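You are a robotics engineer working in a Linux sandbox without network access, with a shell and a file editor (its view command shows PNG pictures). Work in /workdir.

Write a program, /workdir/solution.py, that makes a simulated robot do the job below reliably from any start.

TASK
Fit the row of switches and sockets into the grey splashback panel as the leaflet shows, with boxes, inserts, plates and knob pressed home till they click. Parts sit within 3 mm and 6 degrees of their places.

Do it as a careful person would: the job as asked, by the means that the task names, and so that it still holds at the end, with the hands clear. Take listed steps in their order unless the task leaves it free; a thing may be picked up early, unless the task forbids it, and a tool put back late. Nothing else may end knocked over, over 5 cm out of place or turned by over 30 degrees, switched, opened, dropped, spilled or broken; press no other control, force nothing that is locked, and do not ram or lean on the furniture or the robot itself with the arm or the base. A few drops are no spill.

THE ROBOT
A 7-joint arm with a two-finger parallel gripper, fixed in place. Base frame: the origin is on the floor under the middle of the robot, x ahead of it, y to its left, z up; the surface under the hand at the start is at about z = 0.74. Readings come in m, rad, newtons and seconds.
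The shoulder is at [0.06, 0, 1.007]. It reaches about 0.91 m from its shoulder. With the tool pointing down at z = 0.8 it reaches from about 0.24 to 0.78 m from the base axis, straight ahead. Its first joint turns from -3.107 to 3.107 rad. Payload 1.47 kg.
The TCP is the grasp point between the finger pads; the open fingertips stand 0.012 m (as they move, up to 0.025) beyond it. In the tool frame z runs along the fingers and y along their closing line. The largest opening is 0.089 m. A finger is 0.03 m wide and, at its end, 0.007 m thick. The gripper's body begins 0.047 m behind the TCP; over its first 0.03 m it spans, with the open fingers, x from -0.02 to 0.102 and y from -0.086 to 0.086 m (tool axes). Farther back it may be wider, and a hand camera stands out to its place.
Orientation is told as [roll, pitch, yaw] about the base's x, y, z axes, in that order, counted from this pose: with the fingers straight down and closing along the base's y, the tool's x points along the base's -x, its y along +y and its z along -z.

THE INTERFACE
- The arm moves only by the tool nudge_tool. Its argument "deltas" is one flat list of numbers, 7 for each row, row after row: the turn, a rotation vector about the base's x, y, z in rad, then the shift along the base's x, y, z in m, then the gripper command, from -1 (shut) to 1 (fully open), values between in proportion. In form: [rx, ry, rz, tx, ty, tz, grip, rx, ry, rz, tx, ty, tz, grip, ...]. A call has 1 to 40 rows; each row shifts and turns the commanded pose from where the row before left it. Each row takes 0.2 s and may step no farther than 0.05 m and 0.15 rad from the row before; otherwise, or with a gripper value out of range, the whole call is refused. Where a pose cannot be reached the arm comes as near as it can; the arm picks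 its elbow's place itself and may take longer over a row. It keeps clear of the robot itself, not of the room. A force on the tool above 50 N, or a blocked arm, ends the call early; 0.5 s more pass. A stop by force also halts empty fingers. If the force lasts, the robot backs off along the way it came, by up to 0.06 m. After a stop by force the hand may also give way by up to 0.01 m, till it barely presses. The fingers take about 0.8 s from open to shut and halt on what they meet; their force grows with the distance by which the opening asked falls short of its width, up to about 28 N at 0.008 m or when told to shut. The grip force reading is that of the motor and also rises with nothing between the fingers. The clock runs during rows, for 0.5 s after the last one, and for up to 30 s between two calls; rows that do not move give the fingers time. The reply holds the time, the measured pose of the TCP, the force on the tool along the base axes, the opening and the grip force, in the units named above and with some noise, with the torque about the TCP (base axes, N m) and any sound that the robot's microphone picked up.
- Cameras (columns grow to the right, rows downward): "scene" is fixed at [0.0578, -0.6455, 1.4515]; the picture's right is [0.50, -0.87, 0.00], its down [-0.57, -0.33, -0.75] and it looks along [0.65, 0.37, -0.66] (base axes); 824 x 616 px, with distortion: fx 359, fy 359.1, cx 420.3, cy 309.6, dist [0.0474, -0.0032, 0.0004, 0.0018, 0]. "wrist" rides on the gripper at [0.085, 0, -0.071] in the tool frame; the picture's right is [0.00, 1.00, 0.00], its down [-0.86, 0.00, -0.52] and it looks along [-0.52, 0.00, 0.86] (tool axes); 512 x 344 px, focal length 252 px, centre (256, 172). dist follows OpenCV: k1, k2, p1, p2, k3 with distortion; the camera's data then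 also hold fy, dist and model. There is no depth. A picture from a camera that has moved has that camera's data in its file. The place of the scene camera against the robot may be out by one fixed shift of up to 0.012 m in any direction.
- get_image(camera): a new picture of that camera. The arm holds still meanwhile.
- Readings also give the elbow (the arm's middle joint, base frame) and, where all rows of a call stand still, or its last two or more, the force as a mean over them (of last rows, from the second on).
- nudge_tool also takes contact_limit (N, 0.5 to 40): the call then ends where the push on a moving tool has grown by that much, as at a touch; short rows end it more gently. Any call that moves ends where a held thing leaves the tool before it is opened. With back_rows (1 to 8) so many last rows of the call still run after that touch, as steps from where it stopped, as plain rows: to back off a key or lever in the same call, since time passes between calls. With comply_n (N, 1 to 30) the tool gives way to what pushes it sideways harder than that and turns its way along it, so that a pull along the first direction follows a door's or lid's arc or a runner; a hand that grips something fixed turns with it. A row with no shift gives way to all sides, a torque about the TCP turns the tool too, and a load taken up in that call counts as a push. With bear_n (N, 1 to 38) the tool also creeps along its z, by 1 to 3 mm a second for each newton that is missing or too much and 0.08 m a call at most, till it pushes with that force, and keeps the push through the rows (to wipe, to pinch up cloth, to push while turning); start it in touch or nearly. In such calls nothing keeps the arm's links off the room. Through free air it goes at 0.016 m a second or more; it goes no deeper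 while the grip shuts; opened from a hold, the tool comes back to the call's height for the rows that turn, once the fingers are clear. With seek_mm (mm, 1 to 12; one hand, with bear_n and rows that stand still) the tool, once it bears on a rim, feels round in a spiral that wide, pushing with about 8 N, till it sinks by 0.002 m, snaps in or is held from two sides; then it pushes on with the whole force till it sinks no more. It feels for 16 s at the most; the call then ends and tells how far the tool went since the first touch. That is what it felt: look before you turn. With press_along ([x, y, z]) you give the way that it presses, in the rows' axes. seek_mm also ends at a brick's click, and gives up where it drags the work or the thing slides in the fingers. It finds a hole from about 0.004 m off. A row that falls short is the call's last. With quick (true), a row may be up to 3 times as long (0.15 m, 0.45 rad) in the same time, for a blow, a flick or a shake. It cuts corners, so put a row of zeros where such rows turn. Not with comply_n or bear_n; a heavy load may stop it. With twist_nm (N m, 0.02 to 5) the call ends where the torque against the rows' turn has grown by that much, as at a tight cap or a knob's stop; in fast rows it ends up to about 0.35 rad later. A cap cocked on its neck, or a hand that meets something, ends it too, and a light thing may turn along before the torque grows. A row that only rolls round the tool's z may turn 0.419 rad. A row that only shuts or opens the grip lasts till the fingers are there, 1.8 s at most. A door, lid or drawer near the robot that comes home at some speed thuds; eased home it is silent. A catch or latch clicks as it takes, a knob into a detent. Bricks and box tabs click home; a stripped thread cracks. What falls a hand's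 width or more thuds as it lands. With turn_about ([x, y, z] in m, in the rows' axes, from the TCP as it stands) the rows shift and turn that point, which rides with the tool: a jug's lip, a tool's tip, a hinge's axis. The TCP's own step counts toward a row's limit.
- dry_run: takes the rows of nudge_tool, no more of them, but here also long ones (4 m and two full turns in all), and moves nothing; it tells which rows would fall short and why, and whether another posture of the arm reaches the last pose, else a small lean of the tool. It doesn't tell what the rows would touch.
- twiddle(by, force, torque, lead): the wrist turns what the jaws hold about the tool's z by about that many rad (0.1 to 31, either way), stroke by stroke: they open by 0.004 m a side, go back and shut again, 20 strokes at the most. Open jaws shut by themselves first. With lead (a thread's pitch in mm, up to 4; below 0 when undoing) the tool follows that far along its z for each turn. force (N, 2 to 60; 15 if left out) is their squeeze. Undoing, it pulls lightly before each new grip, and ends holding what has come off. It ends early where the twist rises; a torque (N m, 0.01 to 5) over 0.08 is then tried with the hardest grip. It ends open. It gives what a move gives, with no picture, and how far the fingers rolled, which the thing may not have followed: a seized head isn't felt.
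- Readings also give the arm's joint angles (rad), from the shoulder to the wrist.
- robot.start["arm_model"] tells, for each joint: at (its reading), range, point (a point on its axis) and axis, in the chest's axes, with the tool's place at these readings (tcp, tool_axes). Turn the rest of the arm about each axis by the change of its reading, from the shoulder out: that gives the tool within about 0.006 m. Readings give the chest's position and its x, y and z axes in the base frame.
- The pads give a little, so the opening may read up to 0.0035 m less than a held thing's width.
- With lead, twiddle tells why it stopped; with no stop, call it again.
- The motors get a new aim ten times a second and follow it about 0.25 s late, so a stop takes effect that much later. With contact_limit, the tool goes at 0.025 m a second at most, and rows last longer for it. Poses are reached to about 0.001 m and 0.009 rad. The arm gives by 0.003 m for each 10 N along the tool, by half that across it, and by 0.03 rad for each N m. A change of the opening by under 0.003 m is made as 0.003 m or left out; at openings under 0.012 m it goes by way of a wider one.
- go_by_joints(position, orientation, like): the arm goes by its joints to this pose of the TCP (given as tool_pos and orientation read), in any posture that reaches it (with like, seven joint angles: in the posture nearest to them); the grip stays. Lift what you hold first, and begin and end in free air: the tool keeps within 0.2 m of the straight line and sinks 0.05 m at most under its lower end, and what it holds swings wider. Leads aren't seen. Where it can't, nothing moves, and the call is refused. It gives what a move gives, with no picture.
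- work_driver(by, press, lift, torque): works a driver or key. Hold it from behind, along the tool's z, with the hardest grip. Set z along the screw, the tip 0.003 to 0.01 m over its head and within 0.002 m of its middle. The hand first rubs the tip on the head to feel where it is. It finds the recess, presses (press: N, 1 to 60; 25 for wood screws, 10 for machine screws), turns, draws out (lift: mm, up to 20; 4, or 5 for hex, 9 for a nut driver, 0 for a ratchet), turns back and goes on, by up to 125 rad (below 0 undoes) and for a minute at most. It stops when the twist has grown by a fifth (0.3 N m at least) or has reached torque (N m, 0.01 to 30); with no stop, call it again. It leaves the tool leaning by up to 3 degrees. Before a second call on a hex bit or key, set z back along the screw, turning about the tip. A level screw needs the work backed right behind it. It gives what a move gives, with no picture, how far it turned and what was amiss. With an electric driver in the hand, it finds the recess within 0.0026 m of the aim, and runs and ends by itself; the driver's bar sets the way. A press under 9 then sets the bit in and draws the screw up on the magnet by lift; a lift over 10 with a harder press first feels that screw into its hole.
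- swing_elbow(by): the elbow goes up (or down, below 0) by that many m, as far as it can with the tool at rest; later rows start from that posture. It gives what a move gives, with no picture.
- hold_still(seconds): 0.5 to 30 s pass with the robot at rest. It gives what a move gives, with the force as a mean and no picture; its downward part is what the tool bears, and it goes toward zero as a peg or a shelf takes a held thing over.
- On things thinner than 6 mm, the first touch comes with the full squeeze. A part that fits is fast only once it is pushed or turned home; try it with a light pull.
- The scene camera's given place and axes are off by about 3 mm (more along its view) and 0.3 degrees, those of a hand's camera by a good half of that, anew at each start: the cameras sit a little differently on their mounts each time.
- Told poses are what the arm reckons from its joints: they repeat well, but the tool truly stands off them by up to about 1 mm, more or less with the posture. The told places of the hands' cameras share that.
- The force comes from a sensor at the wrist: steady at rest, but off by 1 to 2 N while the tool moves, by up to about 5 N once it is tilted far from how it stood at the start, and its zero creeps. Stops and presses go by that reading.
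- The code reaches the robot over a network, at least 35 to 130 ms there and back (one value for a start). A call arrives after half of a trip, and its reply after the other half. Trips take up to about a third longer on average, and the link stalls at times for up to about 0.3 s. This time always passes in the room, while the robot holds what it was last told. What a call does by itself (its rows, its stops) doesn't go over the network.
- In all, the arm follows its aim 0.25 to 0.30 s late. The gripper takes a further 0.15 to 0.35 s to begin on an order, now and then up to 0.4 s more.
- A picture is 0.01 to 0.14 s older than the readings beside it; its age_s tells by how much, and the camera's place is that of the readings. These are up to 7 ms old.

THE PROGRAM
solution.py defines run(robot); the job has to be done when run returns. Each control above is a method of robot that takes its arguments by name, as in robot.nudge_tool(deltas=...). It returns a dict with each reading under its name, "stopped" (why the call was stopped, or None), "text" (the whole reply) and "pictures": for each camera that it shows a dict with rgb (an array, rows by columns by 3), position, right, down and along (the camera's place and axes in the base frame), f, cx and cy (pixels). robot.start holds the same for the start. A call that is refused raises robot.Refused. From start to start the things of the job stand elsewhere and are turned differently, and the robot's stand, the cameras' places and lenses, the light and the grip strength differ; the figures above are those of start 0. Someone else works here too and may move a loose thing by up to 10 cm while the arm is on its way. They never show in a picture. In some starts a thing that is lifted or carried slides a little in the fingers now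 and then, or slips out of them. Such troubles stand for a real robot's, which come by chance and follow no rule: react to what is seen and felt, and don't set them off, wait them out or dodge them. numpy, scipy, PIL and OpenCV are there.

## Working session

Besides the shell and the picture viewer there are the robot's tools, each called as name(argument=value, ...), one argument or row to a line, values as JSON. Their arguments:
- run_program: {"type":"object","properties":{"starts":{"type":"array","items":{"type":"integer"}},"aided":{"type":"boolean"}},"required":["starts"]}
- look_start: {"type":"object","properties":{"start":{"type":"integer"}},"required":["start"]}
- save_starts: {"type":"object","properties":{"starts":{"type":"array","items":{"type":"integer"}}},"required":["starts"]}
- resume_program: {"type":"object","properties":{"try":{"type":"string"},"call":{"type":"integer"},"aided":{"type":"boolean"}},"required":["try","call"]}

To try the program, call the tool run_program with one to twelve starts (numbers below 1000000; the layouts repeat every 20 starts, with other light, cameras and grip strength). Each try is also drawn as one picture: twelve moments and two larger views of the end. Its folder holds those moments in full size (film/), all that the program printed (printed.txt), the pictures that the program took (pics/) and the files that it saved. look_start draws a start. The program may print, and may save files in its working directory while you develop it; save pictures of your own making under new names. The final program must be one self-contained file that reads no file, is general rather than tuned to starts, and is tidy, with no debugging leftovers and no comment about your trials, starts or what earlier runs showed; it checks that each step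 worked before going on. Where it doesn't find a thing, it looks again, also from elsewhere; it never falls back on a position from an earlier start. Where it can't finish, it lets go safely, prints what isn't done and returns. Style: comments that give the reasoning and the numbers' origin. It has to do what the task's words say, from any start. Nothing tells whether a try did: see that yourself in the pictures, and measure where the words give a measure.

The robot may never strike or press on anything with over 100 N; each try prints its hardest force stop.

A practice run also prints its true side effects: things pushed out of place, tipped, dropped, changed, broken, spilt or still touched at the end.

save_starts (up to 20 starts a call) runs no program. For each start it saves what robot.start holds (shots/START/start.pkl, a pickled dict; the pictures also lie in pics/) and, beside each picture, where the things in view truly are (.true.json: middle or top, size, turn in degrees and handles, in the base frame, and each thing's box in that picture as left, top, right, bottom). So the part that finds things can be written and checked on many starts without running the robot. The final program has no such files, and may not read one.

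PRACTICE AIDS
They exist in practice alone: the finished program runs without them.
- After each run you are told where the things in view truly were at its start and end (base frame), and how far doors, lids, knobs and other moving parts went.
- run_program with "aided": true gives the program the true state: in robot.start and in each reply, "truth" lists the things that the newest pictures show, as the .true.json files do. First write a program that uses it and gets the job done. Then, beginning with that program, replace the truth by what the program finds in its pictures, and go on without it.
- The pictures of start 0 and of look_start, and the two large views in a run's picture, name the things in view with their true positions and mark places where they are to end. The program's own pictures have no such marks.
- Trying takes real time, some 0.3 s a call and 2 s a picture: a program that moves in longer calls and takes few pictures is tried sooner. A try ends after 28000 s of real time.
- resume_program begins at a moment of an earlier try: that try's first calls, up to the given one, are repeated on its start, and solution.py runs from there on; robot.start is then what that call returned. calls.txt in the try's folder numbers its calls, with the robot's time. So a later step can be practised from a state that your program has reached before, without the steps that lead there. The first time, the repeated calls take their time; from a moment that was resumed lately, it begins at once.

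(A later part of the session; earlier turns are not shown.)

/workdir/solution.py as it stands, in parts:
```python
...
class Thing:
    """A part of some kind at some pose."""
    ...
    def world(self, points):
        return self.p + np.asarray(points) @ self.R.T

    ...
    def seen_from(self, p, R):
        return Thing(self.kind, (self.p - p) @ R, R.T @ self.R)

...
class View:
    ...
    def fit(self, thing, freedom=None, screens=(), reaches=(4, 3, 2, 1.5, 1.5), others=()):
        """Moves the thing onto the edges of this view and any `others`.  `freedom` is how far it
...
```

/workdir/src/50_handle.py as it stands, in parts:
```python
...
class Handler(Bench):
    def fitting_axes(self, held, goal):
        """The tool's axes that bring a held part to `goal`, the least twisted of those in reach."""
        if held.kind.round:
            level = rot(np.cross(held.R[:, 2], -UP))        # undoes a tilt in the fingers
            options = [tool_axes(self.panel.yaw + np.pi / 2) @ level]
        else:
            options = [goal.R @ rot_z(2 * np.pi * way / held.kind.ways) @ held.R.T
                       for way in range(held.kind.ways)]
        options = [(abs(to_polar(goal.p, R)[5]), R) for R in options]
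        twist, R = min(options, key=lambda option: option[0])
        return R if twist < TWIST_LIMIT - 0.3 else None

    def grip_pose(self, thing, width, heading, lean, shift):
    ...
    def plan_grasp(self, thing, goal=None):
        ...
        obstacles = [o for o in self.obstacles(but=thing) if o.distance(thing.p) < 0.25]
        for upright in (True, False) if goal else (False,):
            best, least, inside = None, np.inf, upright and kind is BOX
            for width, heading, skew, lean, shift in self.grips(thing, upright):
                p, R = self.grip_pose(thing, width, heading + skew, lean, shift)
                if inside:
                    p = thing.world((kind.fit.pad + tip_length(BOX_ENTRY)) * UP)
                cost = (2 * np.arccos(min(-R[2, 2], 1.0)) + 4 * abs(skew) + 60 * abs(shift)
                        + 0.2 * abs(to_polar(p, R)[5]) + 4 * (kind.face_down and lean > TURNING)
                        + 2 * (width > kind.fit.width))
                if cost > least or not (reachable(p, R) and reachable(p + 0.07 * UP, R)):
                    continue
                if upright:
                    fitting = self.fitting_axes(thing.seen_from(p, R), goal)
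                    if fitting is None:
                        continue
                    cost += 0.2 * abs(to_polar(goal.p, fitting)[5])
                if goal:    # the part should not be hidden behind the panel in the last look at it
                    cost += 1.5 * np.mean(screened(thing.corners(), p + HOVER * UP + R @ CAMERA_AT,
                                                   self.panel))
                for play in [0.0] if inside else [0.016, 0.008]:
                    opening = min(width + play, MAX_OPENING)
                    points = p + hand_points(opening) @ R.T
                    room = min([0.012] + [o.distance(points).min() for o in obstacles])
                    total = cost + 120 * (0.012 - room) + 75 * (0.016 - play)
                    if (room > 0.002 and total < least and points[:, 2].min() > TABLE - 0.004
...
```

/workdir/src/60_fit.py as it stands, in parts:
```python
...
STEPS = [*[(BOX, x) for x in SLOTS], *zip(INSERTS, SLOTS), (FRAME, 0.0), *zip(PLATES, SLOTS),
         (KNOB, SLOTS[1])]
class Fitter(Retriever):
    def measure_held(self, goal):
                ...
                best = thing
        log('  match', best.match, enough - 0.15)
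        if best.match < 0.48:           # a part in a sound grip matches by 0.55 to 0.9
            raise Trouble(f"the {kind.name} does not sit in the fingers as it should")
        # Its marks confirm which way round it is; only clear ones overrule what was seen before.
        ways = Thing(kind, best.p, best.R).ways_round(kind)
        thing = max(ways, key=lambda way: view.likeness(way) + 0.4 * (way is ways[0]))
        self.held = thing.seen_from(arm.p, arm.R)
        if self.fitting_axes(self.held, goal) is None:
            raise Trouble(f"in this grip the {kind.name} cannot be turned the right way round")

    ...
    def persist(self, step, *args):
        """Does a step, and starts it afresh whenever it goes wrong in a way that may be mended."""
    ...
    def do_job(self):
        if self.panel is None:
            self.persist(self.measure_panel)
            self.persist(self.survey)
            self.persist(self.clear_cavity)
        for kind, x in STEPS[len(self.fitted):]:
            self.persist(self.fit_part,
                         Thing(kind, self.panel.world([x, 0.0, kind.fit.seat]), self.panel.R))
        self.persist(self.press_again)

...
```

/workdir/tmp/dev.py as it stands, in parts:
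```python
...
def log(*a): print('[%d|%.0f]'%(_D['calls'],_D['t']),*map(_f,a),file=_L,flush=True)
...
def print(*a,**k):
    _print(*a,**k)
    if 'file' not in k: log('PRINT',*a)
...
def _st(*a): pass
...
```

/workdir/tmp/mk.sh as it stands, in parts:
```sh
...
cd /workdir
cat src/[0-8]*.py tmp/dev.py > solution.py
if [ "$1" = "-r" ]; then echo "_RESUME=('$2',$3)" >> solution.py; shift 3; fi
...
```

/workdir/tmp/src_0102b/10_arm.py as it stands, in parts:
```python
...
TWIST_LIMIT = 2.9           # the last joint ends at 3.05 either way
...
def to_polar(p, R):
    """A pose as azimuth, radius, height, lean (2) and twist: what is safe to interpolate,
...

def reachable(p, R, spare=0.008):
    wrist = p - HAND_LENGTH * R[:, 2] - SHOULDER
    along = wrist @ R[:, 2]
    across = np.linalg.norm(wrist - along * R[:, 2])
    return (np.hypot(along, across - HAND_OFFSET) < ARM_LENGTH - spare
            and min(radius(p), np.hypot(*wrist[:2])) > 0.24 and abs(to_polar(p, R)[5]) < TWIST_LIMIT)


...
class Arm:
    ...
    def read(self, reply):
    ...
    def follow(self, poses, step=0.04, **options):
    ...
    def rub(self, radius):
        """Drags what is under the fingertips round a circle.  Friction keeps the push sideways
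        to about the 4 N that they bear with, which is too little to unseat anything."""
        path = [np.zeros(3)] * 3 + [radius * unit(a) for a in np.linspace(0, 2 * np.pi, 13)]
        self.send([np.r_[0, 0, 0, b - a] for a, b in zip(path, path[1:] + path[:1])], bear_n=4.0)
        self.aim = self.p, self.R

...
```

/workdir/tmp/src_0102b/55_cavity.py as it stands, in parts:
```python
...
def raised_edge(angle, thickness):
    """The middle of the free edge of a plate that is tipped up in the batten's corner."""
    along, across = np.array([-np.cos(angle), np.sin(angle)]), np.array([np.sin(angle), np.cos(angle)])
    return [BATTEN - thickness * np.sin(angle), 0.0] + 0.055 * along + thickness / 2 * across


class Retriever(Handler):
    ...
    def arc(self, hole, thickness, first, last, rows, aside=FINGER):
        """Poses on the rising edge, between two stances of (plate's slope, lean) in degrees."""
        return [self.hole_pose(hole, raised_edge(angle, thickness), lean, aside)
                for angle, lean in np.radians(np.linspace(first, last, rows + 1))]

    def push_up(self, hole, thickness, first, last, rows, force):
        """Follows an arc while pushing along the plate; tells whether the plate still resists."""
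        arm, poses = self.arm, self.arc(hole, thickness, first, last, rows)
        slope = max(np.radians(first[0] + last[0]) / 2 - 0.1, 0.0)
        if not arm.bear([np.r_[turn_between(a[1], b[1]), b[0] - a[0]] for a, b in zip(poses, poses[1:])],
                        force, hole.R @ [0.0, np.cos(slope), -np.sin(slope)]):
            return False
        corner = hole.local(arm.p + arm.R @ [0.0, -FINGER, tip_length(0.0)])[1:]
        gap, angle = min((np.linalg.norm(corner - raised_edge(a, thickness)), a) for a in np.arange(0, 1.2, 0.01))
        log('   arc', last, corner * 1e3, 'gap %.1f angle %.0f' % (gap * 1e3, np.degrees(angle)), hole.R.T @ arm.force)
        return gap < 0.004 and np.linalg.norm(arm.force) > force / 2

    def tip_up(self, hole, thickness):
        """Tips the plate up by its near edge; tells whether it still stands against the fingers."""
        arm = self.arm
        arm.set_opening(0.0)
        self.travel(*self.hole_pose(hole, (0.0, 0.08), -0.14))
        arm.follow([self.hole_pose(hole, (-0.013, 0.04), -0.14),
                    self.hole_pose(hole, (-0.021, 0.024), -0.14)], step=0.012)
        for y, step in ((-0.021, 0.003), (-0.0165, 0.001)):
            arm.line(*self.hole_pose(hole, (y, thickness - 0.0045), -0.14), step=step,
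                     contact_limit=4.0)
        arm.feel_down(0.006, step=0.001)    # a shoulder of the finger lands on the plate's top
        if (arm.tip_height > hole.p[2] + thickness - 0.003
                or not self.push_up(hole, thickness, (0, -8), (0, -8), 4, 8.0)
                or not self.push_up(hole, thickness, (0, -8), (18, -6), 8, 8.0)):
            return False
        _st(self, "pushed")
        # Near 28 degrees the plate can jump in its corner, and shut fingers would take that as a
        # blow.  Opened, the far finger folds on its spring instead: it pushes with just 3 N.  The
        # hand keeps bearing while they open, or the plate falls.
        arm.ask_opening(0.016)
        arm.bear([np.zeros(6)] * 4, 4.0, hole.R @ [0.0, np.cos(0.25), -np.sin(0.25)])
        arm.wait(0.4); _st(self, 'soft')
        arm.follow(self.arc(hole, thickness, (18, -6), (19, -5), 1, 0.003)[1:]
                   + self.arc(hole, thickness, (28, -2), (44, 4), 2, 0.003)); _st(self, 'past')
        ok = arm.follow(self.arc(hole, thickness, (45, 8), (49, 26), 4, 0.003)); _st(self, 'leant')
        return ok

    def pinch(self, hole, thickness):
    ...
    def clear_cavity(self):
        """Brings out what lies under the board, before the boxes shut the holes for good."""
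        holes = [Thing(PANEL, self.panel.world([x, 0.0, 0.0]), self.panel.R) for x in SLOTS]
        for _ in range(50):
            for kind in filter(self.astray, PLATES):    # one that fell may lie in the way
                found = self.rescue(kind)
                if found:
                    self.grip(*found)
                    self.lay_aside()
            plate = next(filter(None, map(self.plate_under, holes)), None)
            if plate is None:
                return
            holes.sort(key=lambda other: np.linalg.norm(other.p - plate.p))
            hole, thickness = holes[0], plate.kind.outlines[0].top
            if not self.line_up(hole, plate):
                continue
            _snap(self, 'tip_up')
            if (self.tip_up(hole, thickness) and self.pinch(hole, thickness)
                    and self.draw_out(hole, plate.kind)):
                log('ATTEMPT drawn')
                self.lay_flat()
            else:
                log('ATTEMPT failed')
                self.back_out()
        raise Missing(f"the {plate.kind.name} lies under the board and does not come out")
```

run_program(
  starts=[311,312,313,314,315,316,317,318,319,321],
)

```text
start 311: the program ran to its end; ended at 880 s after 502 calls; force stops 0; side effects: none; picture: runs/108_start311/film.png
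truly, at the start (base frame, m): cover frame middle [0.365, -0.029, 0.746], turned -86.0 degrees; flush box middle [0.34, 0.196, 0.758], turned 81.0 degrees; flush box middle [0.525, 0.3, 0.758], turned 37.0 degrees; flush box middle [0.644, 0.185, 0.758], turned -179.0 degrees; flush box middle [0.468, 0.473, 0.758], turned 16.0 degrees; red light switch insert middle [0.664, -0.018, 0.758], turned 92.0 degrees; blue dimmer insert middle [0.354, -0.289, 0.766], turned 56.0 degrees; black socket insert middle [0.696, -0.422, 0.758], turned 83.0 degrees; green aerial insert middle [0.374, -0.442, 0.758], turned 86.0 degrees; rocker plate middle [0.549, -0.237, 0.748], turned -11.0 degrees; dimmer plate middle [0.524, 0.06, 0.746], turned 8.0 degrees; socket plate middle [0.521, -0.34, 0.748], turned -74.0 degrees; aerial plate middle [0.661, 0.311, 0.748], turned -147.0 degrees; dimmer knob middle [0.594, -0.516, 0.747], turned 31.0 degrees
truly, at the end (base frame, m): cover frame middle [0.518, -0.02, 0.803], turned -90.0 degrees; blue dimmer insert middle [0.518, 0.016, 0.801], turned 90.0 degrees; black socket insert middle [0.518, -0.055, 0.793], turned 90.0 degrees; green aerial insert middle [0.518, -0.126, 0.793], turned 90.0 degrees; rocker plate middle [0.518, 0.086, 0.812], turned -91.0 degrees; dimmer plate middle [0.518, 0.016, 0.81], turned 90.0 degrees; socket plate middle [0.518, -0.055, 0.812], turned -90.0 degrees; aerial plate middle [0.518, -0.126, 0.812], turned 90.0 degrees; dimmer knob middle [0.518, 0.015, 0.824], turned 73.0 degrees; leaflet middle [0.847, 0.006, 0.873], turned -83.0 degrees
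the black insert has slipped out of the fingers
the black insert has slipped out of the fingers
All parts are fitted.

start 312: the program ran to its end; ended at 663 s after 371 calls; force stops 0; side effects: none; picture: runs/108_start312/film.png
truly, at the start (base frame, m): cover frame middle [0.285, 0.247, 0.746], turned -38.0 degrees; flush box middle [0.111, 0.377, 0.758], turned -135.0 degrees; flush box middle [0.216, 0.526, 0.758], turned 107.0 degrees; flush box middle [0.332, 0.578, 0.758], turned 110.0 degrees; flush box middle [0.141, 0.657, 0.758], turned 44.0 degrees; red light switch insert middle [0.455, 0.085, 0.758], turned -170.0 degrees; blue dimmer insert middle [0.649, 0.052, 0.766], turned 18.0 degrees; black socket insert middle [0.633, 0.223, 0.758], turned -79.0 degrees; green aerial insert middle [0.734, 0.172, 0.758], turned 128.0 degrees; rocker plate middle [0.525, 0.181, 0.748], turned 45.0 degrees; dimmer plate middle [-0.074, 0.615, 0.746], turned -43.0 degrees; socket plate middle [0.524, 0.436, 0.748], turned 173.0 degrees; aerial plate middle [0.037, 0.526, 0.748], turned -156.0 degrees; dimmer knob middle [0.613, -0.049, 0.747], turned 97.0 degrees
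truly, at the end (base frame, m): cover frame middle [0.381, 0.352, 0.803], turned -45.0 degrees; red light switch insert middle [0.305, 0.427, 0.793], turned -45.0 degrees; blue dimmer insert middle [0.355, 0.377, 0.801], turned 45.0 degrees; black socket insert middle [0.406, 0.327, 0.793], turned -45.0 degrees; rocker plate middle [0.305, 0.427, 0.812], turned -45.0 degrees; dimmer plate middle [0.355, 0.377, 0.81], turned -135.0 degrees; socket plate middle [0.406, 0.327, 0.812], turned 135.0 degrees; aerial plate middle [0.456, 0.277, 0.812], turned 135.0 degrees; dimmer knob middle [0.355, 0.377, 0.824], turned 147.0 degrees; leaflet middle [0.552, 0.646, 0.873], turned -47.0 degrees
All parts are fitted.

start 313: the program ran to its end; ended at 993 s after 534 calls; force stops 1, the hardest at 50 N; side effects: none; picture: runs/108_start313/film.png
truly, at the start (base frame, m): cover frame middle [0.383, -0.13, 0.746], turned -97.0 degrees; flush box middle [0.632, -0.026, 0.758], turned -3.0 degrees; flush box middle [0.364, 0.11, 0.758], turned -17.0 degrees; flush box middle [0.507, 0.099, 0.758], turned -102.0 degrees; flush box middle [0.498, 0.195, 0.758], turned 4.0 degrees; red light switch insert middle [0.474, -0.429, 0.758], turned -3.0 degrees; blue dimmer insert middle [0.622, -0.433, 0.766], turned 14.0 degrees; black socket insert middle [0.364, -0.49, 0.758], turned -94.0 degrees; green aerial insert middle [0.362, -0.668, 0.758], turned -25.0 degrees; rocker plate middle [0.458, -0.621, 0.748], turned -84.0 degrees; dimmer plate middle [0.627, -0.202, 0.746], turned -6.0 degrees; socket plate middle [0.52, -0.212, 0.748], turned 108.0 degrees; aerial plate middle [0.443, 0.315, 0.748], turned -38.0 degrees; dimmer knob middle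 [0.671, -0.531, 0.747], turned -117.0 degrees; leaflet middle [0.815, -0.093, 0.873], turned -93.0 degrees
truly, at the end (base frame, m): cover frame middle [0.518, -0.17, 0.803], turned -90.0 degrees; rocker plate middle [0.518, -0.063, 0.812], turned -88.0 degrees; dimmer plate middle [0.518, -0.134, 0.81], turned -1.0 degrees; socket plate middle [0.518, -0.205, 0.812], turned 90.0 degrees; aerial plate middle [0.518, -0.276, 0.812], turned -90.0 degrees; dimmer knob middle [0.518, -0.134, 0.824], turned -75.0 degrees; leaflet middle [0.815, -0.093, 0.873], turned -93.0 degrees
the fingers did not take the green insert as they should
All parts are fitted.

start 314: the program ran to its end; ended at 960 s after 515 calls; force stops 0; side effects: none; picture: runs/108_start314/film.png
truly, at the start (base frame, m): cover frame middle [0.277, 0.251, 0.746], turned -54.0 degrees; flush box middle [0.251, 0.587, 0.758], turned -109.0 degrees; flush box middle [-0.019, 0.53, 0.758], turned -14.0 degrees; flush box middle [0.163, 0.451, 0.758], turned 97.0 degrees; flush box middle [0.106, 0.575, 0.758], turned 137.0 degrees; red light switch insert middle [0.771, 0.26, 0.758], turned -91.0 degrees; blue dimmer insert middle [0.648, 0.14, 0.766], turned -39.0 degrees; black socket insert middle [0.711, -0.113, 0.758], turned -1.0 degrees; green aerial insert middle [0.464, 0.099, 0.758], turned 122.0 degrees; rocker plate middle [0.451, 0.464, 0.748], turned -82.0 degrees; dimmer plate middle [0.302, 0.433, 0.746], turned 174.0 degrees; socket plate middle [0.644, 0.296, 0.748], turned -136.0 degrees; aerial plate middle [0.126, 0.703, 0.748], turned -29.0 degrees; dimmer knob middle [0.543, 0.034, 0.747], turned -169.0 degrees
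truly, at the end (base frame, m): cover frame middle [0.38, 0.352, 0.803], turned -45.0 degrees; black socket insert middle [0.406, 0.327, 0.793], turned 135.0 degrees; rocker plate middle [0.305, 0.427, 0.812], turned -45.0 degrees; dimmer plate middle [0.355, 0.377, 0.81], turned -136.0 degrees; socket plate middle [0.406, 0.327, 0.812], turned -45.0 degrees; aerial plate middle [0.456, 0.277, 0.812], turned -45.0 degrees; dimmer knob middle [0.355, 0.377, 0.824], turned -127.0 degrees; leaflet middle [0.607, 0.585, 0.873], turned -36.0 degrees
All parts are fitted.

start 315: the program ran to its end; ended at 848 s after 460 calls; force stops 0; side effects: none; picture: runs/108_start315/film.png
truly, at the start (base frame, m): cover frame middle [0.477, -0.07, 0.746], turned -94.0 degrees; flush box middle [0.519, 0.159, 0.758], turned -73.0 degrees; flush box middle [0.465, 0.272, 0.758], turned 108.0 degrees; flush box middle [0.727, 0.085, 0.758], turned 115.0 degrees; flush box middle [0.529, 0.433, 0.758], turned 23.0 degrees; red light switch insert middle [0.47, -0.565, 0.758], turned 29.0 degrees; blue dimmer insert middle [0.464, -0.299, 0.766], turned 90.0 degrees; black socket insert middle [0.586, -0.405, 0.758], turned -63.0 degrees; green aerial insert middle [0.479, -0.45, 0.758], turned -4.0 degrees; rocker plate middle [0.748, -0.036, 0.748], turned -8.0 degrees; dimmer plate middle [0.663, 0.254, 0.746], turned 46.0 degrees; socket plate middle [0.718, -0.273, 0.748], turned 149.0 degrees; aerial plate middle [0.733, 0.381, 0.748], turned 75.0 degrees; dimmer knob middle [0.785, -0.442, 0.747], turned -159.0 degrees
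truly, at the end (base frame, m): cover frame middle [0.618, -0.07, 0.803], turned -90.0 degrees; blue dimmer insert middle [0.618, -0.034, 0.801], turned 90.0 degrees; black socket insert middle [0.618, -0.105, 0.793], turned -90.0 degrees; rocker plate middle [0.618, 0.037, 0.812], turned -90.0 degrees; dimmer plate middle [0.618, -0.034, 0.81], turned 0.0 degrees; socket plate middle [0.618, -0.105, 0.812], turned 90.0 degrees; aerial plate middle [0.618, -0.176, 0.812], turned 90.0 degrees; dimmer knob middle [0.618, -0.034, 0.824], turned -121.0 degrees; leaflet middle [0.913, -0.151, 0.873], turned -95.0 degrees
the fingers did not take the box as they should
the blue insert has slipped out of the fingers
the rocker plate has slipped out of the fingers
All parts are fitted.

start 316: the program ran to its end; ended at 797 s after 418 calls; force stops 0; side effects: none; picture: runs/108_start316/film.png
truly, at the start (base frame, m): cover frame middle [0.454, 0.041, 0.746], turned -90.0 degrees; flush box middle [0.424, 0.292, 0.758], turned 142.0 degrees; flush box middle [0.426, 0.444, 0.758], turned 173.0 degrees; flush box middle [0.701, -0.085, 0.758], turned -21.0 degrees; flush box middle [0.523, 0.43, 0.758], turned 12.0 degrees; red light switch insert middle [0.556, -0.262, 0.758], turned 91.0 degrees; blue dimmer insert middle [0.414, -0.235, 0.766], turned 75.0 degrees; black socket insert middle [0.531, -0.385, 0.758], turned -94.0 degrees; green aerial insert middle [0.43, -0.351, 0.758], turned 14.0 degrees; rocker plate middle [0.642, -0.447, 0.748], turned 28.0 degrees; dimmer plate middle [0.593, 0.287, 0.746], turned 171.0 degrees; socket plate middle [0.662, -0.327, 0.748], turned -14.0 degrees; aerial plate middle [0.705, 0.281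, 0.748], turned 169.0 degrees; dimmer knob middle [0.548, -0.482, 0.747], turned 139.0 degrees
truly, at the end (base frame, m): cover frame middle [0.568, -0.02, 0.803], turned -90.0 degrees; blue dimmer insert middle [0.568, 0.016, 0.801], turned 90.0 degrees; black socket insert middle [0.568, -0.055, 0.793], turned -90.0 degrees; rocker plate middle [0.568, 0.087, 0.812], turned -90.0 degrees; dimmer plate middle [0.568, 0.016, 0.81], turned 180.0 degrees; socket plate middle [0.568, -0.055, 0.812], turned 90.0 degrees; aerial plate middle [0.568, -0.126, 0.812], turned 90.0 degrees; dimmer knob middle [0.568, 0.016, 0.824], turned -176.0 degrees; leaflet middle [0.899, -0.029, 0.873], turned -95.0 degrees
All parts are fitted.

start 317: the program ran to its end; ended at 714 s after 400 calls; force stops 0; side effects: none; picture: runs/108_start317/film.png
truly, at the start (base frame, m): cover frame middle [0.385, 0.08, 0.746], turned -99.0 degrees; flush box middle [0.376, 0.313, 0.758], turned 152.0 degrees; flush box middle [0.392, 0.423, 0.758], turned -173.0 degrees; flush box middle [0.553, 0.341, 0.758], turned -69.0 degrees; flush box middle [0.536, 0.481, 0.758], turned -149.0 degrees; red light switch insert middle [0.529, -0.22, 0.758], turned 45.0 degrees; blue dimmer insert middle [0.392, -0.232, 0.766], turned -99.0 degrees; black socket insert middle [0.447, -0.47, 0.758], turned 3.0 degrees; green aerial insert middle [0.388, -0.358, 0.758], turned 98.0 degrees; rocker plate middle [0.648, -0.347, 0.748], turned 31.0 degrees; dimmer plate middle [0.692, 0.358, 0.746], turned -22.0 degrees; socket plate middle [0.653, 0.102, 0.748], turned -48.0 degrees; aerial plate middle [0.399, 0.521, 0.748], turned -148.0 degrees; dimmer knob middle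 [0.62, -0.161, 0.747], turned -142.0 degrees
truly, at the end (base frame, m): cover frame middle [0.518, 0.08, 0.803], turned -90.0 degrees; rocker plate middle [0.518, 0.187, 0.812], turned -90.0 degrees; dimmer plate middle [0.518, 0.116, 0.81], turned -89.0 degrees; socket plate middle [0.518, 0.045, 0.812], turned -90.0 degrees; aerial plate middle [0.518, -0.026, 0.812], turned 90.0 degrees; dimmer knob middle [0.518, 0.116, 0.824], turned -126.0 degrees; leaflet middle [0.831, 0.033, 0.873], turned -85.0 degrees
All parts are fitted.

start 318: the program ran to its end; ended at 1062 s after 544 calls; force stops 0; side effects: none; picture: runs/108_start318/film.png
truly, at the start (base frame, m): cover frame middle [0.468, -0.005, 0.746], turned 91.0 degrees; flush box middle [0.611, 0.307, 0.758], turned 40.0 degrees; flush box middle [0.472, 0.479, 0.758], turned -177.0 degrees; flush box middle [0.753, 0.242, 0.758], turned -81.0 degrees; flush box middle [0.441, 0.212, 0.758], turned -179.0 degrees; red light switch insert middle [0.692, -0.438, 0.758], turned 43.0 degrees; blue dimmer insert middle [0.521, -0.419, 0.766], turned 86.0 degrees; black socket insert middle [0.662, -0.554, 0.758], turned 150.0 degrees; green aerial insert middle [0.498, -0.307, 0.758], turned -38.0 degrees; rocker plate middle [0.504, -0.555, 0.748], turned -118.0 degrees; dimmer plate middle [0.609, -0.07, 0.746], turned -10.0 degrees; socket plate middle [0.714, -0.244, 0.748], turned 140.0 degrees; aerial plate middle [0.719, -0.049, 0.748], turned 1.0 degrees; dimmer knob middle [0.467, -0.202, 0.747], turned 101.0 degrees
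truly, at the end (base frame, m): cover frame middle [0.618, -0.02, 0.803], turned 90.0 degrees; blue dimmer insert middle [0.618, 0.016, 0.801], turned 90.0 degrees; black socket insert middle [0.618, -0.055, 0.793], turned 90.0 degrees; rocker plate middle [0.618, 0.086, 0.812], turned -90.0 degrees; dimmer plate middle [0.618, 0.016, 0.81], turned 90.0 degrees; socket plate middle [0.618, -0.055, 0.812], turned 91.0 degrees; aerial plate middle [0.618, -0.127, 0.812], turned -91.0 degrees; dimmer knob middle [0.618, 0.016, 0.824], turned 127.0 degrees; leaflet middle [0.889, -0.075, 0.873], turned -92.0 degrees
the black insert has slipped out of the fingers
the fingers met something on their way to the cover frame
the dimmer plate has slipped out of the fingers
All parts are fitted.

start 319: the program ran to its end; ended at 740 s after 427 calls; force stops 0; side effects: none; picture: runs/108_start319/film.png
truly, at the start (base frame, m): cover frame middle [0.2, 0.319, 0.746], turned -42.0 degrees; flush box middle [0.022, 0.526, 0.758], turned -52.0 degrees; flush box middle [-0.112, 0.552, 0.758], turned 177.0 degrees; flush box middle [0.319, 0.613, 0.758], turned -54.0 degrees; flush box middle [0.022, 0.673, 0.758], turned -123.0 degrees; red light switch insert middle [0.641, 0.284, 0.758], turned -5.0 degrees; blue dimmer insert middle [0.446, 0.493, 0.766], turned 49.0 degrees; black socket insert middle [0.602, -0.035, 0.758], turned -54.0 degrees; green aerial insert middle [0.387, 0.193, 0.758], turned 166.0 degrees; rocker plate middle [0.675, 0.115, 0.748], turned 31.0 degrees; dimmer plate middle [0.122, 0.62, 0.746], turned 169.0 degrees; socket plate middle [0.518, 0.057, 0.748], turned -141.0 degrees; aerial plate middle [0.238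, 0.734, 0.748], turned 32.0 degrees; dimmer knob middle [0.538, 0.431, 0.747], turned -47.0 degrees
truly, at the end (base frame, m): cover frame middle [0.31, 0.423, 0.803], turned -45.0 degrees; blue dimmer insert middle [0.285, 0.448, 0.801], turned 45.0 degrees; black socket insert middle [0.335, 0.398, 0.793], turned -45.0 degrees; rocker plate middle [0.234, 0.498, 0.812], turned -45.0 degrees; dimmer plate middle [0.285, 0.448, 0.81], turned 135.0 degrees; socket plate middle [0.335, 0.398, 0.812], turned -45.0 degrees; aerial plate middle [0.385, 0.348, 0.812], turned -45.0 degrees; dimmer knob middle [0.285, 0.448, 0.824], turned -16.0 degrees; leaflet middle [0.503, 0.685, 0.873], turned -45.0 degrees
All parts are fitted.

start 321: the program ran to its end; ended at 760 s after 435 calls; force stops 0; side effects: none; picture: runs/108_start321/film.png
truly, at the start (base frame, m): cover frame middle [0.412, 0.21, 0.746], turned -49.0 degrees; flush box middle [0.472, 0.493, 0.758], turned 139.0 degrees; flush box middle [0.121, 0.448, 0.758], turned 28.0 degrees; flush box middle [0.286, 0.511, 0.758], turned -76.0 degrees; flush box middle [0.166, 0.556, 0.758], turned 8.0 degrees; red light switch insert middle [0.594, 0.368, 0.758], turned 33.0 degrees; blue dimmer insert middle [0.552, 0.053, 0.766], turned -146.0 degrees; black socket insert middle [0.661, 0.156, 0.758], turned 3.0 degrees; green aerial insert middle [0.683, -0.056, 0.758], turned -44.0 degrees; rocker plate middle [0.719, 0.268, 0.748], turned 106.0 degrees; dimmer plate middle [0.36, 0.602, 0.746], turned -25.0 degrees; socket plate middle [0.901, 0.075, 0.748], turned -131.0 degrees; aerial plate middle [0.273, 0.679, 0.748], turned -81.0 degrees; dimmer knob middle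 [0.749, -0.119, 0.747], turned 155.0 degrees
truly, at the end (base frame, m): cover frame middle [0.487, 0.316, 0.803], turned -45.0 degrees; blue dimmer insert middle [0.461, 0.342, 0.801], turned -135.0 degrees; rocker plate middle [0.411, 0.392, 0.812], turned -46.0 degrees; dimmer plate middle [0.461, 0.342, 0.81], turned -45.0 degrees; socket plate middle [0.512, 0.292, 0.812], turned -45.0 degrees; aerial plate middle [0.562, 0.241, 0.812], turned -45.0 degrees; dimmer knob middle [0.461, 0.342, 0.824], turned -152.0 degrees; leaflet middle [0.636, 0.58, 0.873], turned -47.0 degrees
the fingers did not take the aerial plate as they should
All parts are fitted.
```

```bash
cd /workdir && for d in runs/106_* runs/108_*; do echo -n "${d:5} "; grep RESULT $d/log.txt | cut -d']' -f2- | cut -c1-30 | tr '\n' ' '; echo "pops $(grep -c 'heard.*pop' $d/log.txt) attempts $(grep -c ATTEMPT $d/log.txt) proud $(grep '  proud' $d/log.txt | awk '{v=$3<0?-$3:$3; if(v>m)m=v} END{print m}') maxtry $(grep '   try' $d/log.txt | awk '{if($3>m)m=$3} END{print m}')"; done; grep -B6 -A6 "passed its limit" runs/108_start313/log.txt | cut -c1-200
```

```text
106_start301  RESULT fitted 8 clicks 8 bad  pops 0 attempts 0 proud 0.2976 maxtry 6
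106_start302  RESULT fitted 14 clicks 13 ba pops 0 attempts 0 proud 0.2983 maxtry 1
106_start303  RESULT fitted 14 clicks 13 ba pops 0 attempts 0 proud 0.4362 maxtry 1
106_start304  RESULT fitted 14 clicks 13 ba pops 0 attempts 0 proud 0.4997 maxtry 3
106_start305  RESULT fitted 14 clicks 13 ba pops 0 attempts 0 proud 0.2721 maxtry 1
106_start306  RESULT fitted 14 clicks 13 ba pops 0 attempts 0 proud 0.4885 maxtry 4
106_start307  RESULT fitted 14 clicks 13 ba pops 0 attempts 0 proud 0.5211 maxtry 2
106_start308  RESULT fitted 14 clicks 13 ba pops 0 attempts 0 proud 0.8988 maxtry 5
106_start309  RESULT fitted 14 clicks 13 ba pops 0 attempts 0 proud 0.3563 maxtry 7
106_start310  RESULT fitted 14 clicks 13 ba pops 0 attempts 1 proud 0.8322 maxtry 2
108_start311  RESULT fitted 14 clicks 13 ba pops 0 attempts 1 proud 0.3282 maxtry 2
108_start312  RESULT fitted 14 clicks 13 ba pops 0 attempts 0 proud 0.3998 maxtry 1
108_start313  RESULT fitted 14 clicks 13 ba pops 0 attempts 1 proud 0.3999 maxtry 7
108_start314  RESULT fitted 14 clicks 13 ba pops 0 attempts 1 proud 0.3999 maxtry 6
108_start315  RESULT fitted 14 clicks 13 ba pops 0 attempts 0 proud 0.4387 maxtry 1
108_start316  RESULT fitted 14 clicks 13 ba pops 0 attempts 0 proud 0.2875 maxtry 5
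108_start317  RESULT fitted 14 clicks 13 ba pops 0 attempts 0 proud 0.4001 maxtry 1
108_start318  RESULT fitted 14 clicks 13 ba pops 0 attempts 1 proud 0.299 maxtry 1
108_start319  RESULT fitted 14 clicks 13 ba pops 0 attempts 0 proud 0.3844 maxtry 7
108_start321  RESULT fitted 14 clicks 13 ba pops 0 attempts 0 proud 0.3060 maxtry 5
[334|659]   grip 15.1 F [-0.3  0.1 -0.6] q [ 0.2  0.  -0.6  2.7  0.   0.4 -0.3]
[336|661]   match 0.7794 0.7794
[336|661]   held #60 None shift [ 0.5 -0.   0.6] turn [ 1.5 -4.1  2. ] no truth open 15.1
[340|668]    try 1 [-0.1  0.  65.5] 8.9312
[340|668]   lower True [-0.1  0.   8.5] F [-0.3  0.  -1. ]
[345|676]   touch 3.2002
[346|678] STOPPED nudge_tool stopped in row 6: the force on the tool passed its limit at 50 N (the readings are from after the stop); the commanded pose is now the measured one
[346|678]   touch 0.1001
[349|684]   touch 3.5998
[350|688]   touch -0.0999
[351|689] SNAP 351 fit_part rocker plate
[354|694] approach #61 rocker plate score 1.00 no truth r 0.74 lean 0.14 twist -0.46 open 71 RELOCATE 3.9s
[358|702]   grip 54.3 F [-0.2  0.  -0.3] q [-0.7  1.2 -0.7  0.9  0.7  1.1  0.2]
```

View /workdir/runs/108_start313/film.png

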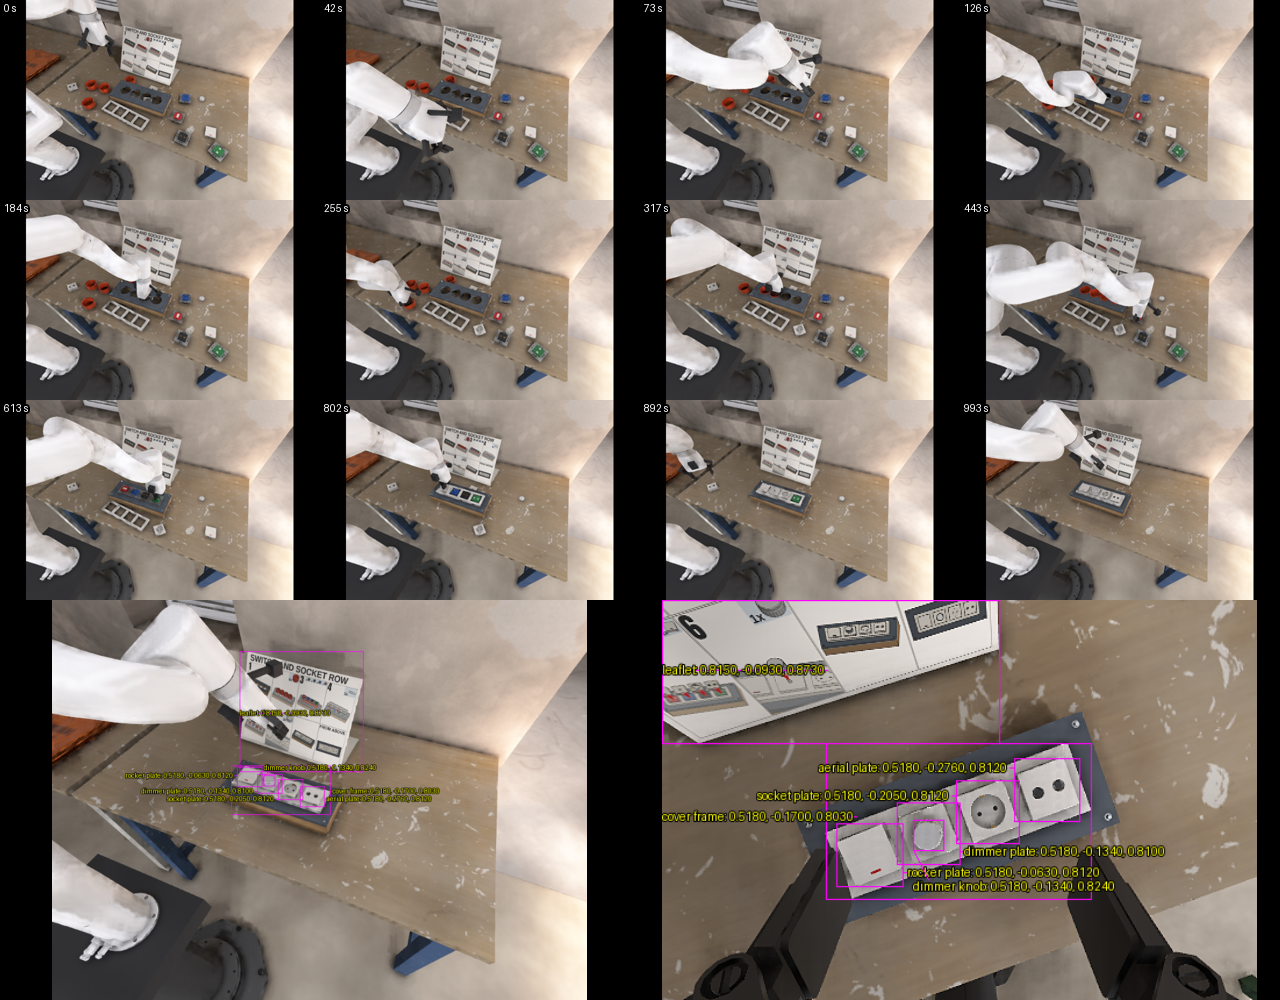

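```bash
cd /workdir && python3 - <<'E'
import glob,re,collections
for f in sorted(glob.glob('runs/*/log.txt')):
    if int(f[5:8])<60: continue
    L=open(f).read().split('\n'); kind=None
    for i,l in enumerate(L):
        m=re.search(r'SNAP \d+ (.*)',l)
        if m: kind=m.group(1)
        if 'passed its limit' in l: print(f[5:17],kind,re.search(r'row \d+',l).group(0),re.search(r'at (\d+) N',l).group(0),'|',L[i-1][:60])
c=collections.defaultdict(list); rub=collections.Counter(); n=collections.Counter()
for f in sorted(glob.glob('runs/10[68]*/log.txt')):
    kind=None; last=0; pt=False
    for l in open(f):
        m=re.search(r'SNAP \d+ fit_part (.*)',l)
        if m: kind=m.group(1)
        m=re.search(r'   try (\d)',l)
        if m: last=int(m.group(1))
        if '  lower ' in l: c[kind].append(last if 'True' in l else 'F')
        m=re.search(r'touch (-?[\d.]+)',l)
        if m:
            n[kind]+=1
            if float(m.group(1))>(1.4 if kind=='cover frame' else 5 if kind=='box' else 3): rub[kind]+=1
for k,v in c.items(): print(k,collections.Counter(v).most_common(),'rubs',rub[k])
E
```

```text
061_start193 tip_up row 6 at 58 N | [135|257]    arc 18 [-5.9 20.3] 2.3173 [ -1.6 -17.4   2.5]
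061_start193 tip_up row 6 at 72 N | [149|285]    arc 18 [-5.7 21.2] 2.4077 [ -1.8 -17.6   2.7]
061_start193 tip_up row 6 at 74 N | [165|316]    arc 18 [-6.4 20. ] 1.9410 [ -1.7 -17.7   2.3]
061_start193 tip_up row 6 at 80 N | [205|392]    arc 18 [-5.8 21.5] 2.3255 [ -1.2 -17.6   2.7]
061_start193 tip_up row 6 at 143 N | [227|436]    arc 18 [-6. 21.] 2.1943 [ -1.  -17.    2.1]
064_start193 None row 3 at 50 N | [150|266] arc 27 8 tip [36.1 -9.3 32.3] F [-0.9 -9.1  3.8] o
065_start193 None row 3 at 50 N | [168|288] arc 25 4 tip [ 37.3 -11.1  31.4] F [ 0.  -9.8  3.6
065_start193 None row 3 at 50 N | [169|290] STOPPED nudge_tool stopped in row 3: the force on 
067_start193 None row 9 at 50 N | [136|257]    arc [18, -1] [-7.8 22.6] gap 0.2 angle 16 [-1.7
068_start190 None row 9 at 50 N | [256|464]    arc [18, -1] [-7.8 24.5] gap 0.2 angle 18 [ -1.
069_start190 None row 6 at 50 N | [356|625]    arc [18, 0] [-7.9 23. ] gap 0.1 angle 17 [-1.  
069_start190 None row 3 at 50 N | [393|693]    arc [18, -1] [-7.9 23.1] gap 0.1 angle 17 [ -0.
069_start190 None row 6 at 50 N | [404|709]    arc [18, 0] [-7.9 23.6] gap 0.1 angle 17 [ -1. 
072_start190 None row 5 at 65 N | [279|473] ATTEMPT side6fine at -1 17 2 True []
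072_start190 None row 2 at 59 N | [281|476] STOPPED nudge_tool stopped in row 5: the force on 
072_start190 None row 3 at 60 N | [283|479] STOPPED nudge_tool stopped in row 2: the force on 
073_start190 None row 2 at 118 N | [276|475]    face 28 [-4.5 33.6] [ 0.6 -7.8  3.7] (array([-3
073_start190 None row 13 at 50 N | [342|585]    arc [18, -1] [-7.9 23.4] gap 0.2 angle 17 [ -1.
082_start214 tip_up row 3 at 50 N | [1042|1856]    arc (13, -8) [-10.   16.4] gap 1.8 angle 11 [
104_start244 fit_part cover frame row 1 at 50 N | [386|713]   grasp (array([ 0.8,  0.3,  0.8, -0. , -0. , -0.1
108_start313 fit_part cover frame row 6 at 50 N | [345|676]   touch 3.2002
box [(1, 60), (2, 7), (3, 5), (5, 4), (6, 2), (4, 2), ('F', 2)] rubs 0
red insert [(1, 20)] rubs 0
blue insert [(1, 20)] rubs 0
black insert [(1, 20)] rubs 0
green insert [(1, 20)] rubs 0
cover frame [(1, 20)] rubs 6
rocker plate [(1, 18), ('F', 1), (5, 1)] rubs 8
dimmer plate [(1, 19)] rubs 2
socket plate [(1, 19)] rubs 2
aerial plate [(1, 19)] rubs 2
knob [(1, 19)] rubs 0
```

```bash
cd /workdir && cp -r src tmp/src_0102c && python3 - <<'E'
def sub(f,a,b,n=1):
    s=open(f).read(); assert s.count(a)==n,(f,a,s.count(a)); open(f,'w').write(s.replace(a,b))
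H='src/50_handle.py'; F='src/60_fit.py'; C='src/55_cavity.py'
sub(H,'''"""The tool's axes that bring a held part to `goal`, the least twisted of those in reach."""''','''"""Of the tool's axes that bring a held part to `goal`, the least twisted."""''')
sub(H,'''        options = [(abs(to_polar(goal.p, R)[5]), R) for R in options]
        twist, R = min(options, key=lambda option: option[0])
        return R if twist < TWIST_LIMIT - 0.3 else None
''','''        return min(options, key=lambda R: twist_of(goal.p, R))
''')
sub(H,'''                    fitting = self.fitting_axes(thing.seen_from(p, R), goal)
                    if fitting is None:
                        continue
                    cost += 0.2 * abs(to_polar(goal.p, fitting)[5])
''','''                    twist = twist_of(goal.p, self.fitting_axes(thing.seen_from(p, R), goal))
                    if twist > TWIST_LIMIT - 0.3:
                        continue
                    cost += 0.2 * twist
''')
sub(H,'0.2 * abs(to_polar(p, R)[5])','0.2 * twist_of(p, R)')
sub('src/10_arm.py','''def reachable(p, R, spare=0.008):''','''def twist_of(p, R):
    """How far a pose winds the last joint from the middle of its range."""
    return abs(to_polar(p, R)[5])


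def reachable(p, R, spare=0.008):''')
sub('src/10_arm.py','abs(to_polar(p, R)[5]) < TWIST_LIMIT)','twist_of(p, R) < TWIST_LIMIT)')
sub(F,'''        if self.fitting_axes(self.held, goal) is None:''','''        if twist_of(goal.p, self.fitting_axes(self.held, goal)) > TWIST_LIMIT:''')
sub(F,'''        if self.panel is None:
            self.persist(self.measure_panel)
            self.persist(self.survey)
            self.persist(self.clear_cavity)
        for kind, x in STEPS[len(self.fitted):]:
''','''        self.persist(self.measure_panel)
        self.persist(self.survey)
        self.persist(self.clear_cavity)
        for kind, x in STEPS:
''')
sub(C,'''        gap, angle = min((np.linalg.norm(corner - raised_edge(a, thickness)), a) for a in np.arange(0, 1.2, 0.01))
        log('   arc', last, corner * 1e3, 'gap %.1f angle %.0f' % (gap * 1e3, np.degrees(angle)), hole.R.T @ arm.force)
''','''        gap = min(np.linalg.norm(corner - raised_edge(a, thickness)) for a in np.arange(0, 1.2, 0.01))
        log('   arc', last, corner * 1e3, 'gap %.1f' % (gap * 1e3), hole.R.T @ arm.force)
''')
sub(C,'''        ok = arm.follow(self.arc(hole, thickness, (45, 8), (49, 26), 4, 0.003)); _st(self, 'leant')
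        return ok
''','''        return arm.follow(self.arc(hole, thickness, (45, 8), (49, 26), 4, 0.003))
''')
import re
s=open(C).read(); s=re.sub(r"; _st\(self, '\w+'\)",'',s); s=re.sub(r' *_st\(self, "\w+"\)\n','',s); open(C,'w').write(s)
sub(C,'''                log('ATTEMPT drawn')
''','''                log('ATTEMPT drawn')
''')
open('tmp/dev.py','a').write('''
_do_job=Fitter.do_job
def _dj(s):
    if s.panel is None: return _do_job(s)
    for kind,x in STEPS[len(s.fitted):]: s.persist(s.fit_part,Thing(kind,s.panel.world([x,0.0,kind.fit.seat]),s.panel.R))
Fitter.do_job=_dj
''')
E
cat > tmp/final.sh <<'E'
#!/bin/bash
# builds the final solution.py: the sources without their logging lines
cd /workdir; python3 - <<'P'
import glob,re
parts=[]
for f in sorted(glob.glob('src/[0-8]*.py')):
    L=[l for l in open(f).read().split('\n') if not re.match(r"\s*(log\(|_snap\(|for k in \{t\.kind)",l)]
    parts.append('\n'.join(L).strip('\n'))
open('solution.py','w').write('\n\n\n'.join(parts)+'\n')
P
python3 -c "import ast;ast.parse(open('/workdir/solution.py').read())"
E
chmod +x tmp/final.sh; tmp/final.sh; wc -l solution.py; grep -nE "log\(|_st\(|_snap|_err|truth|open\(" solution.py; awk 'length>100{print NR": "length": "$0}' solution.py; python3 -m pyflakes solution.py 2>&1 | head
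```

```text
1816 solution.py
416: 101:         FRAME.outlines[0], Outline((0.1427, 0.0362), 0.0115, 0.012, WHITE, hole=True, spacing=0.008),
417: 104:         *[Outline((0.0285, 0.0285), 0.0, 0.008, WHITE, hole=True, x=x, spacing=0.008) for x in SLOTS]]),
487: 101:     return out.reshape(-1, *image.shape[2:])[:len(flat)].reshape(np.shape(uv)[:-1] + image.shape[2:])
657: 102:         thing.visible = len(set(numbers)) / sum(len(o.tops) * len(found) for o in thing.kind.outlines)
665: 102:         if thing.kind is KNOB and self.likeness(Thing(FACE_DOWN[KNOB], thing.p, thing.R)) > KNOB_HOLE:
684: 101:         return shown @ pattern / np.sqrt((shown @ shown + len(uv) * 0.01 ** 2) * (pattern @ pattern))
741: 101:             rough = self.fit(self.place_near(shape, p, yaw + tries, 0.012, screens), screens=screens)
829: 104:                 and np.sum(np.linalg.norm((points[chosen] - points[i])[:, :2], axis=1) < 0.03) < crowd):
873: 102:     R = rot(rng.normal(0, [0.5, 0.5, 0], p.shape)) @ rot(rng.uniform(-np.pi, np.pi, (len(p), 1)) * UP)
903: 103:         if np.abs(thing.corners()[:, 2] - bench).max() < 0.008:     # nothing is thin enough to prop it
971: 102:         return np.vstack([points, held.corners(), held.corners(held.kind.height)]) if held else points
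1253: 103:             arm.set_opening(grasp.opening if grasp.inside else max(grasp.opening, arm.opening + 0.006))
1365: 104:         views = [self.look_down(az + aside / r, np.clip(r - 0.06, 0.3, 0.68), stray.p[2] - TABLE + 0.14)
1430: 103:     along, across = np.array([-np.cos(angle), np.sin(angle)]), np.array([np.sin(angle), np.cos(angle)])
1457: 101:         """The pose with the spot `aside` from the fingertips' middle, toward the batten, at y, z."""
1489: 105:         if not arm.bear([np.r_[turn_between(a[1], b[1]), b[0] - a[0]] for a, b in zip(poses, poses[1:])],
1493: 102:         gap = min(np.linalg.norm(corner - raised_edge(a, thickness)) for a in np.arange(0, 1.2, 0.01))
1672: 101:                     return True         # it fell right over its place: a touch will tell how it lies
python3.13: No module named pyflakes
```

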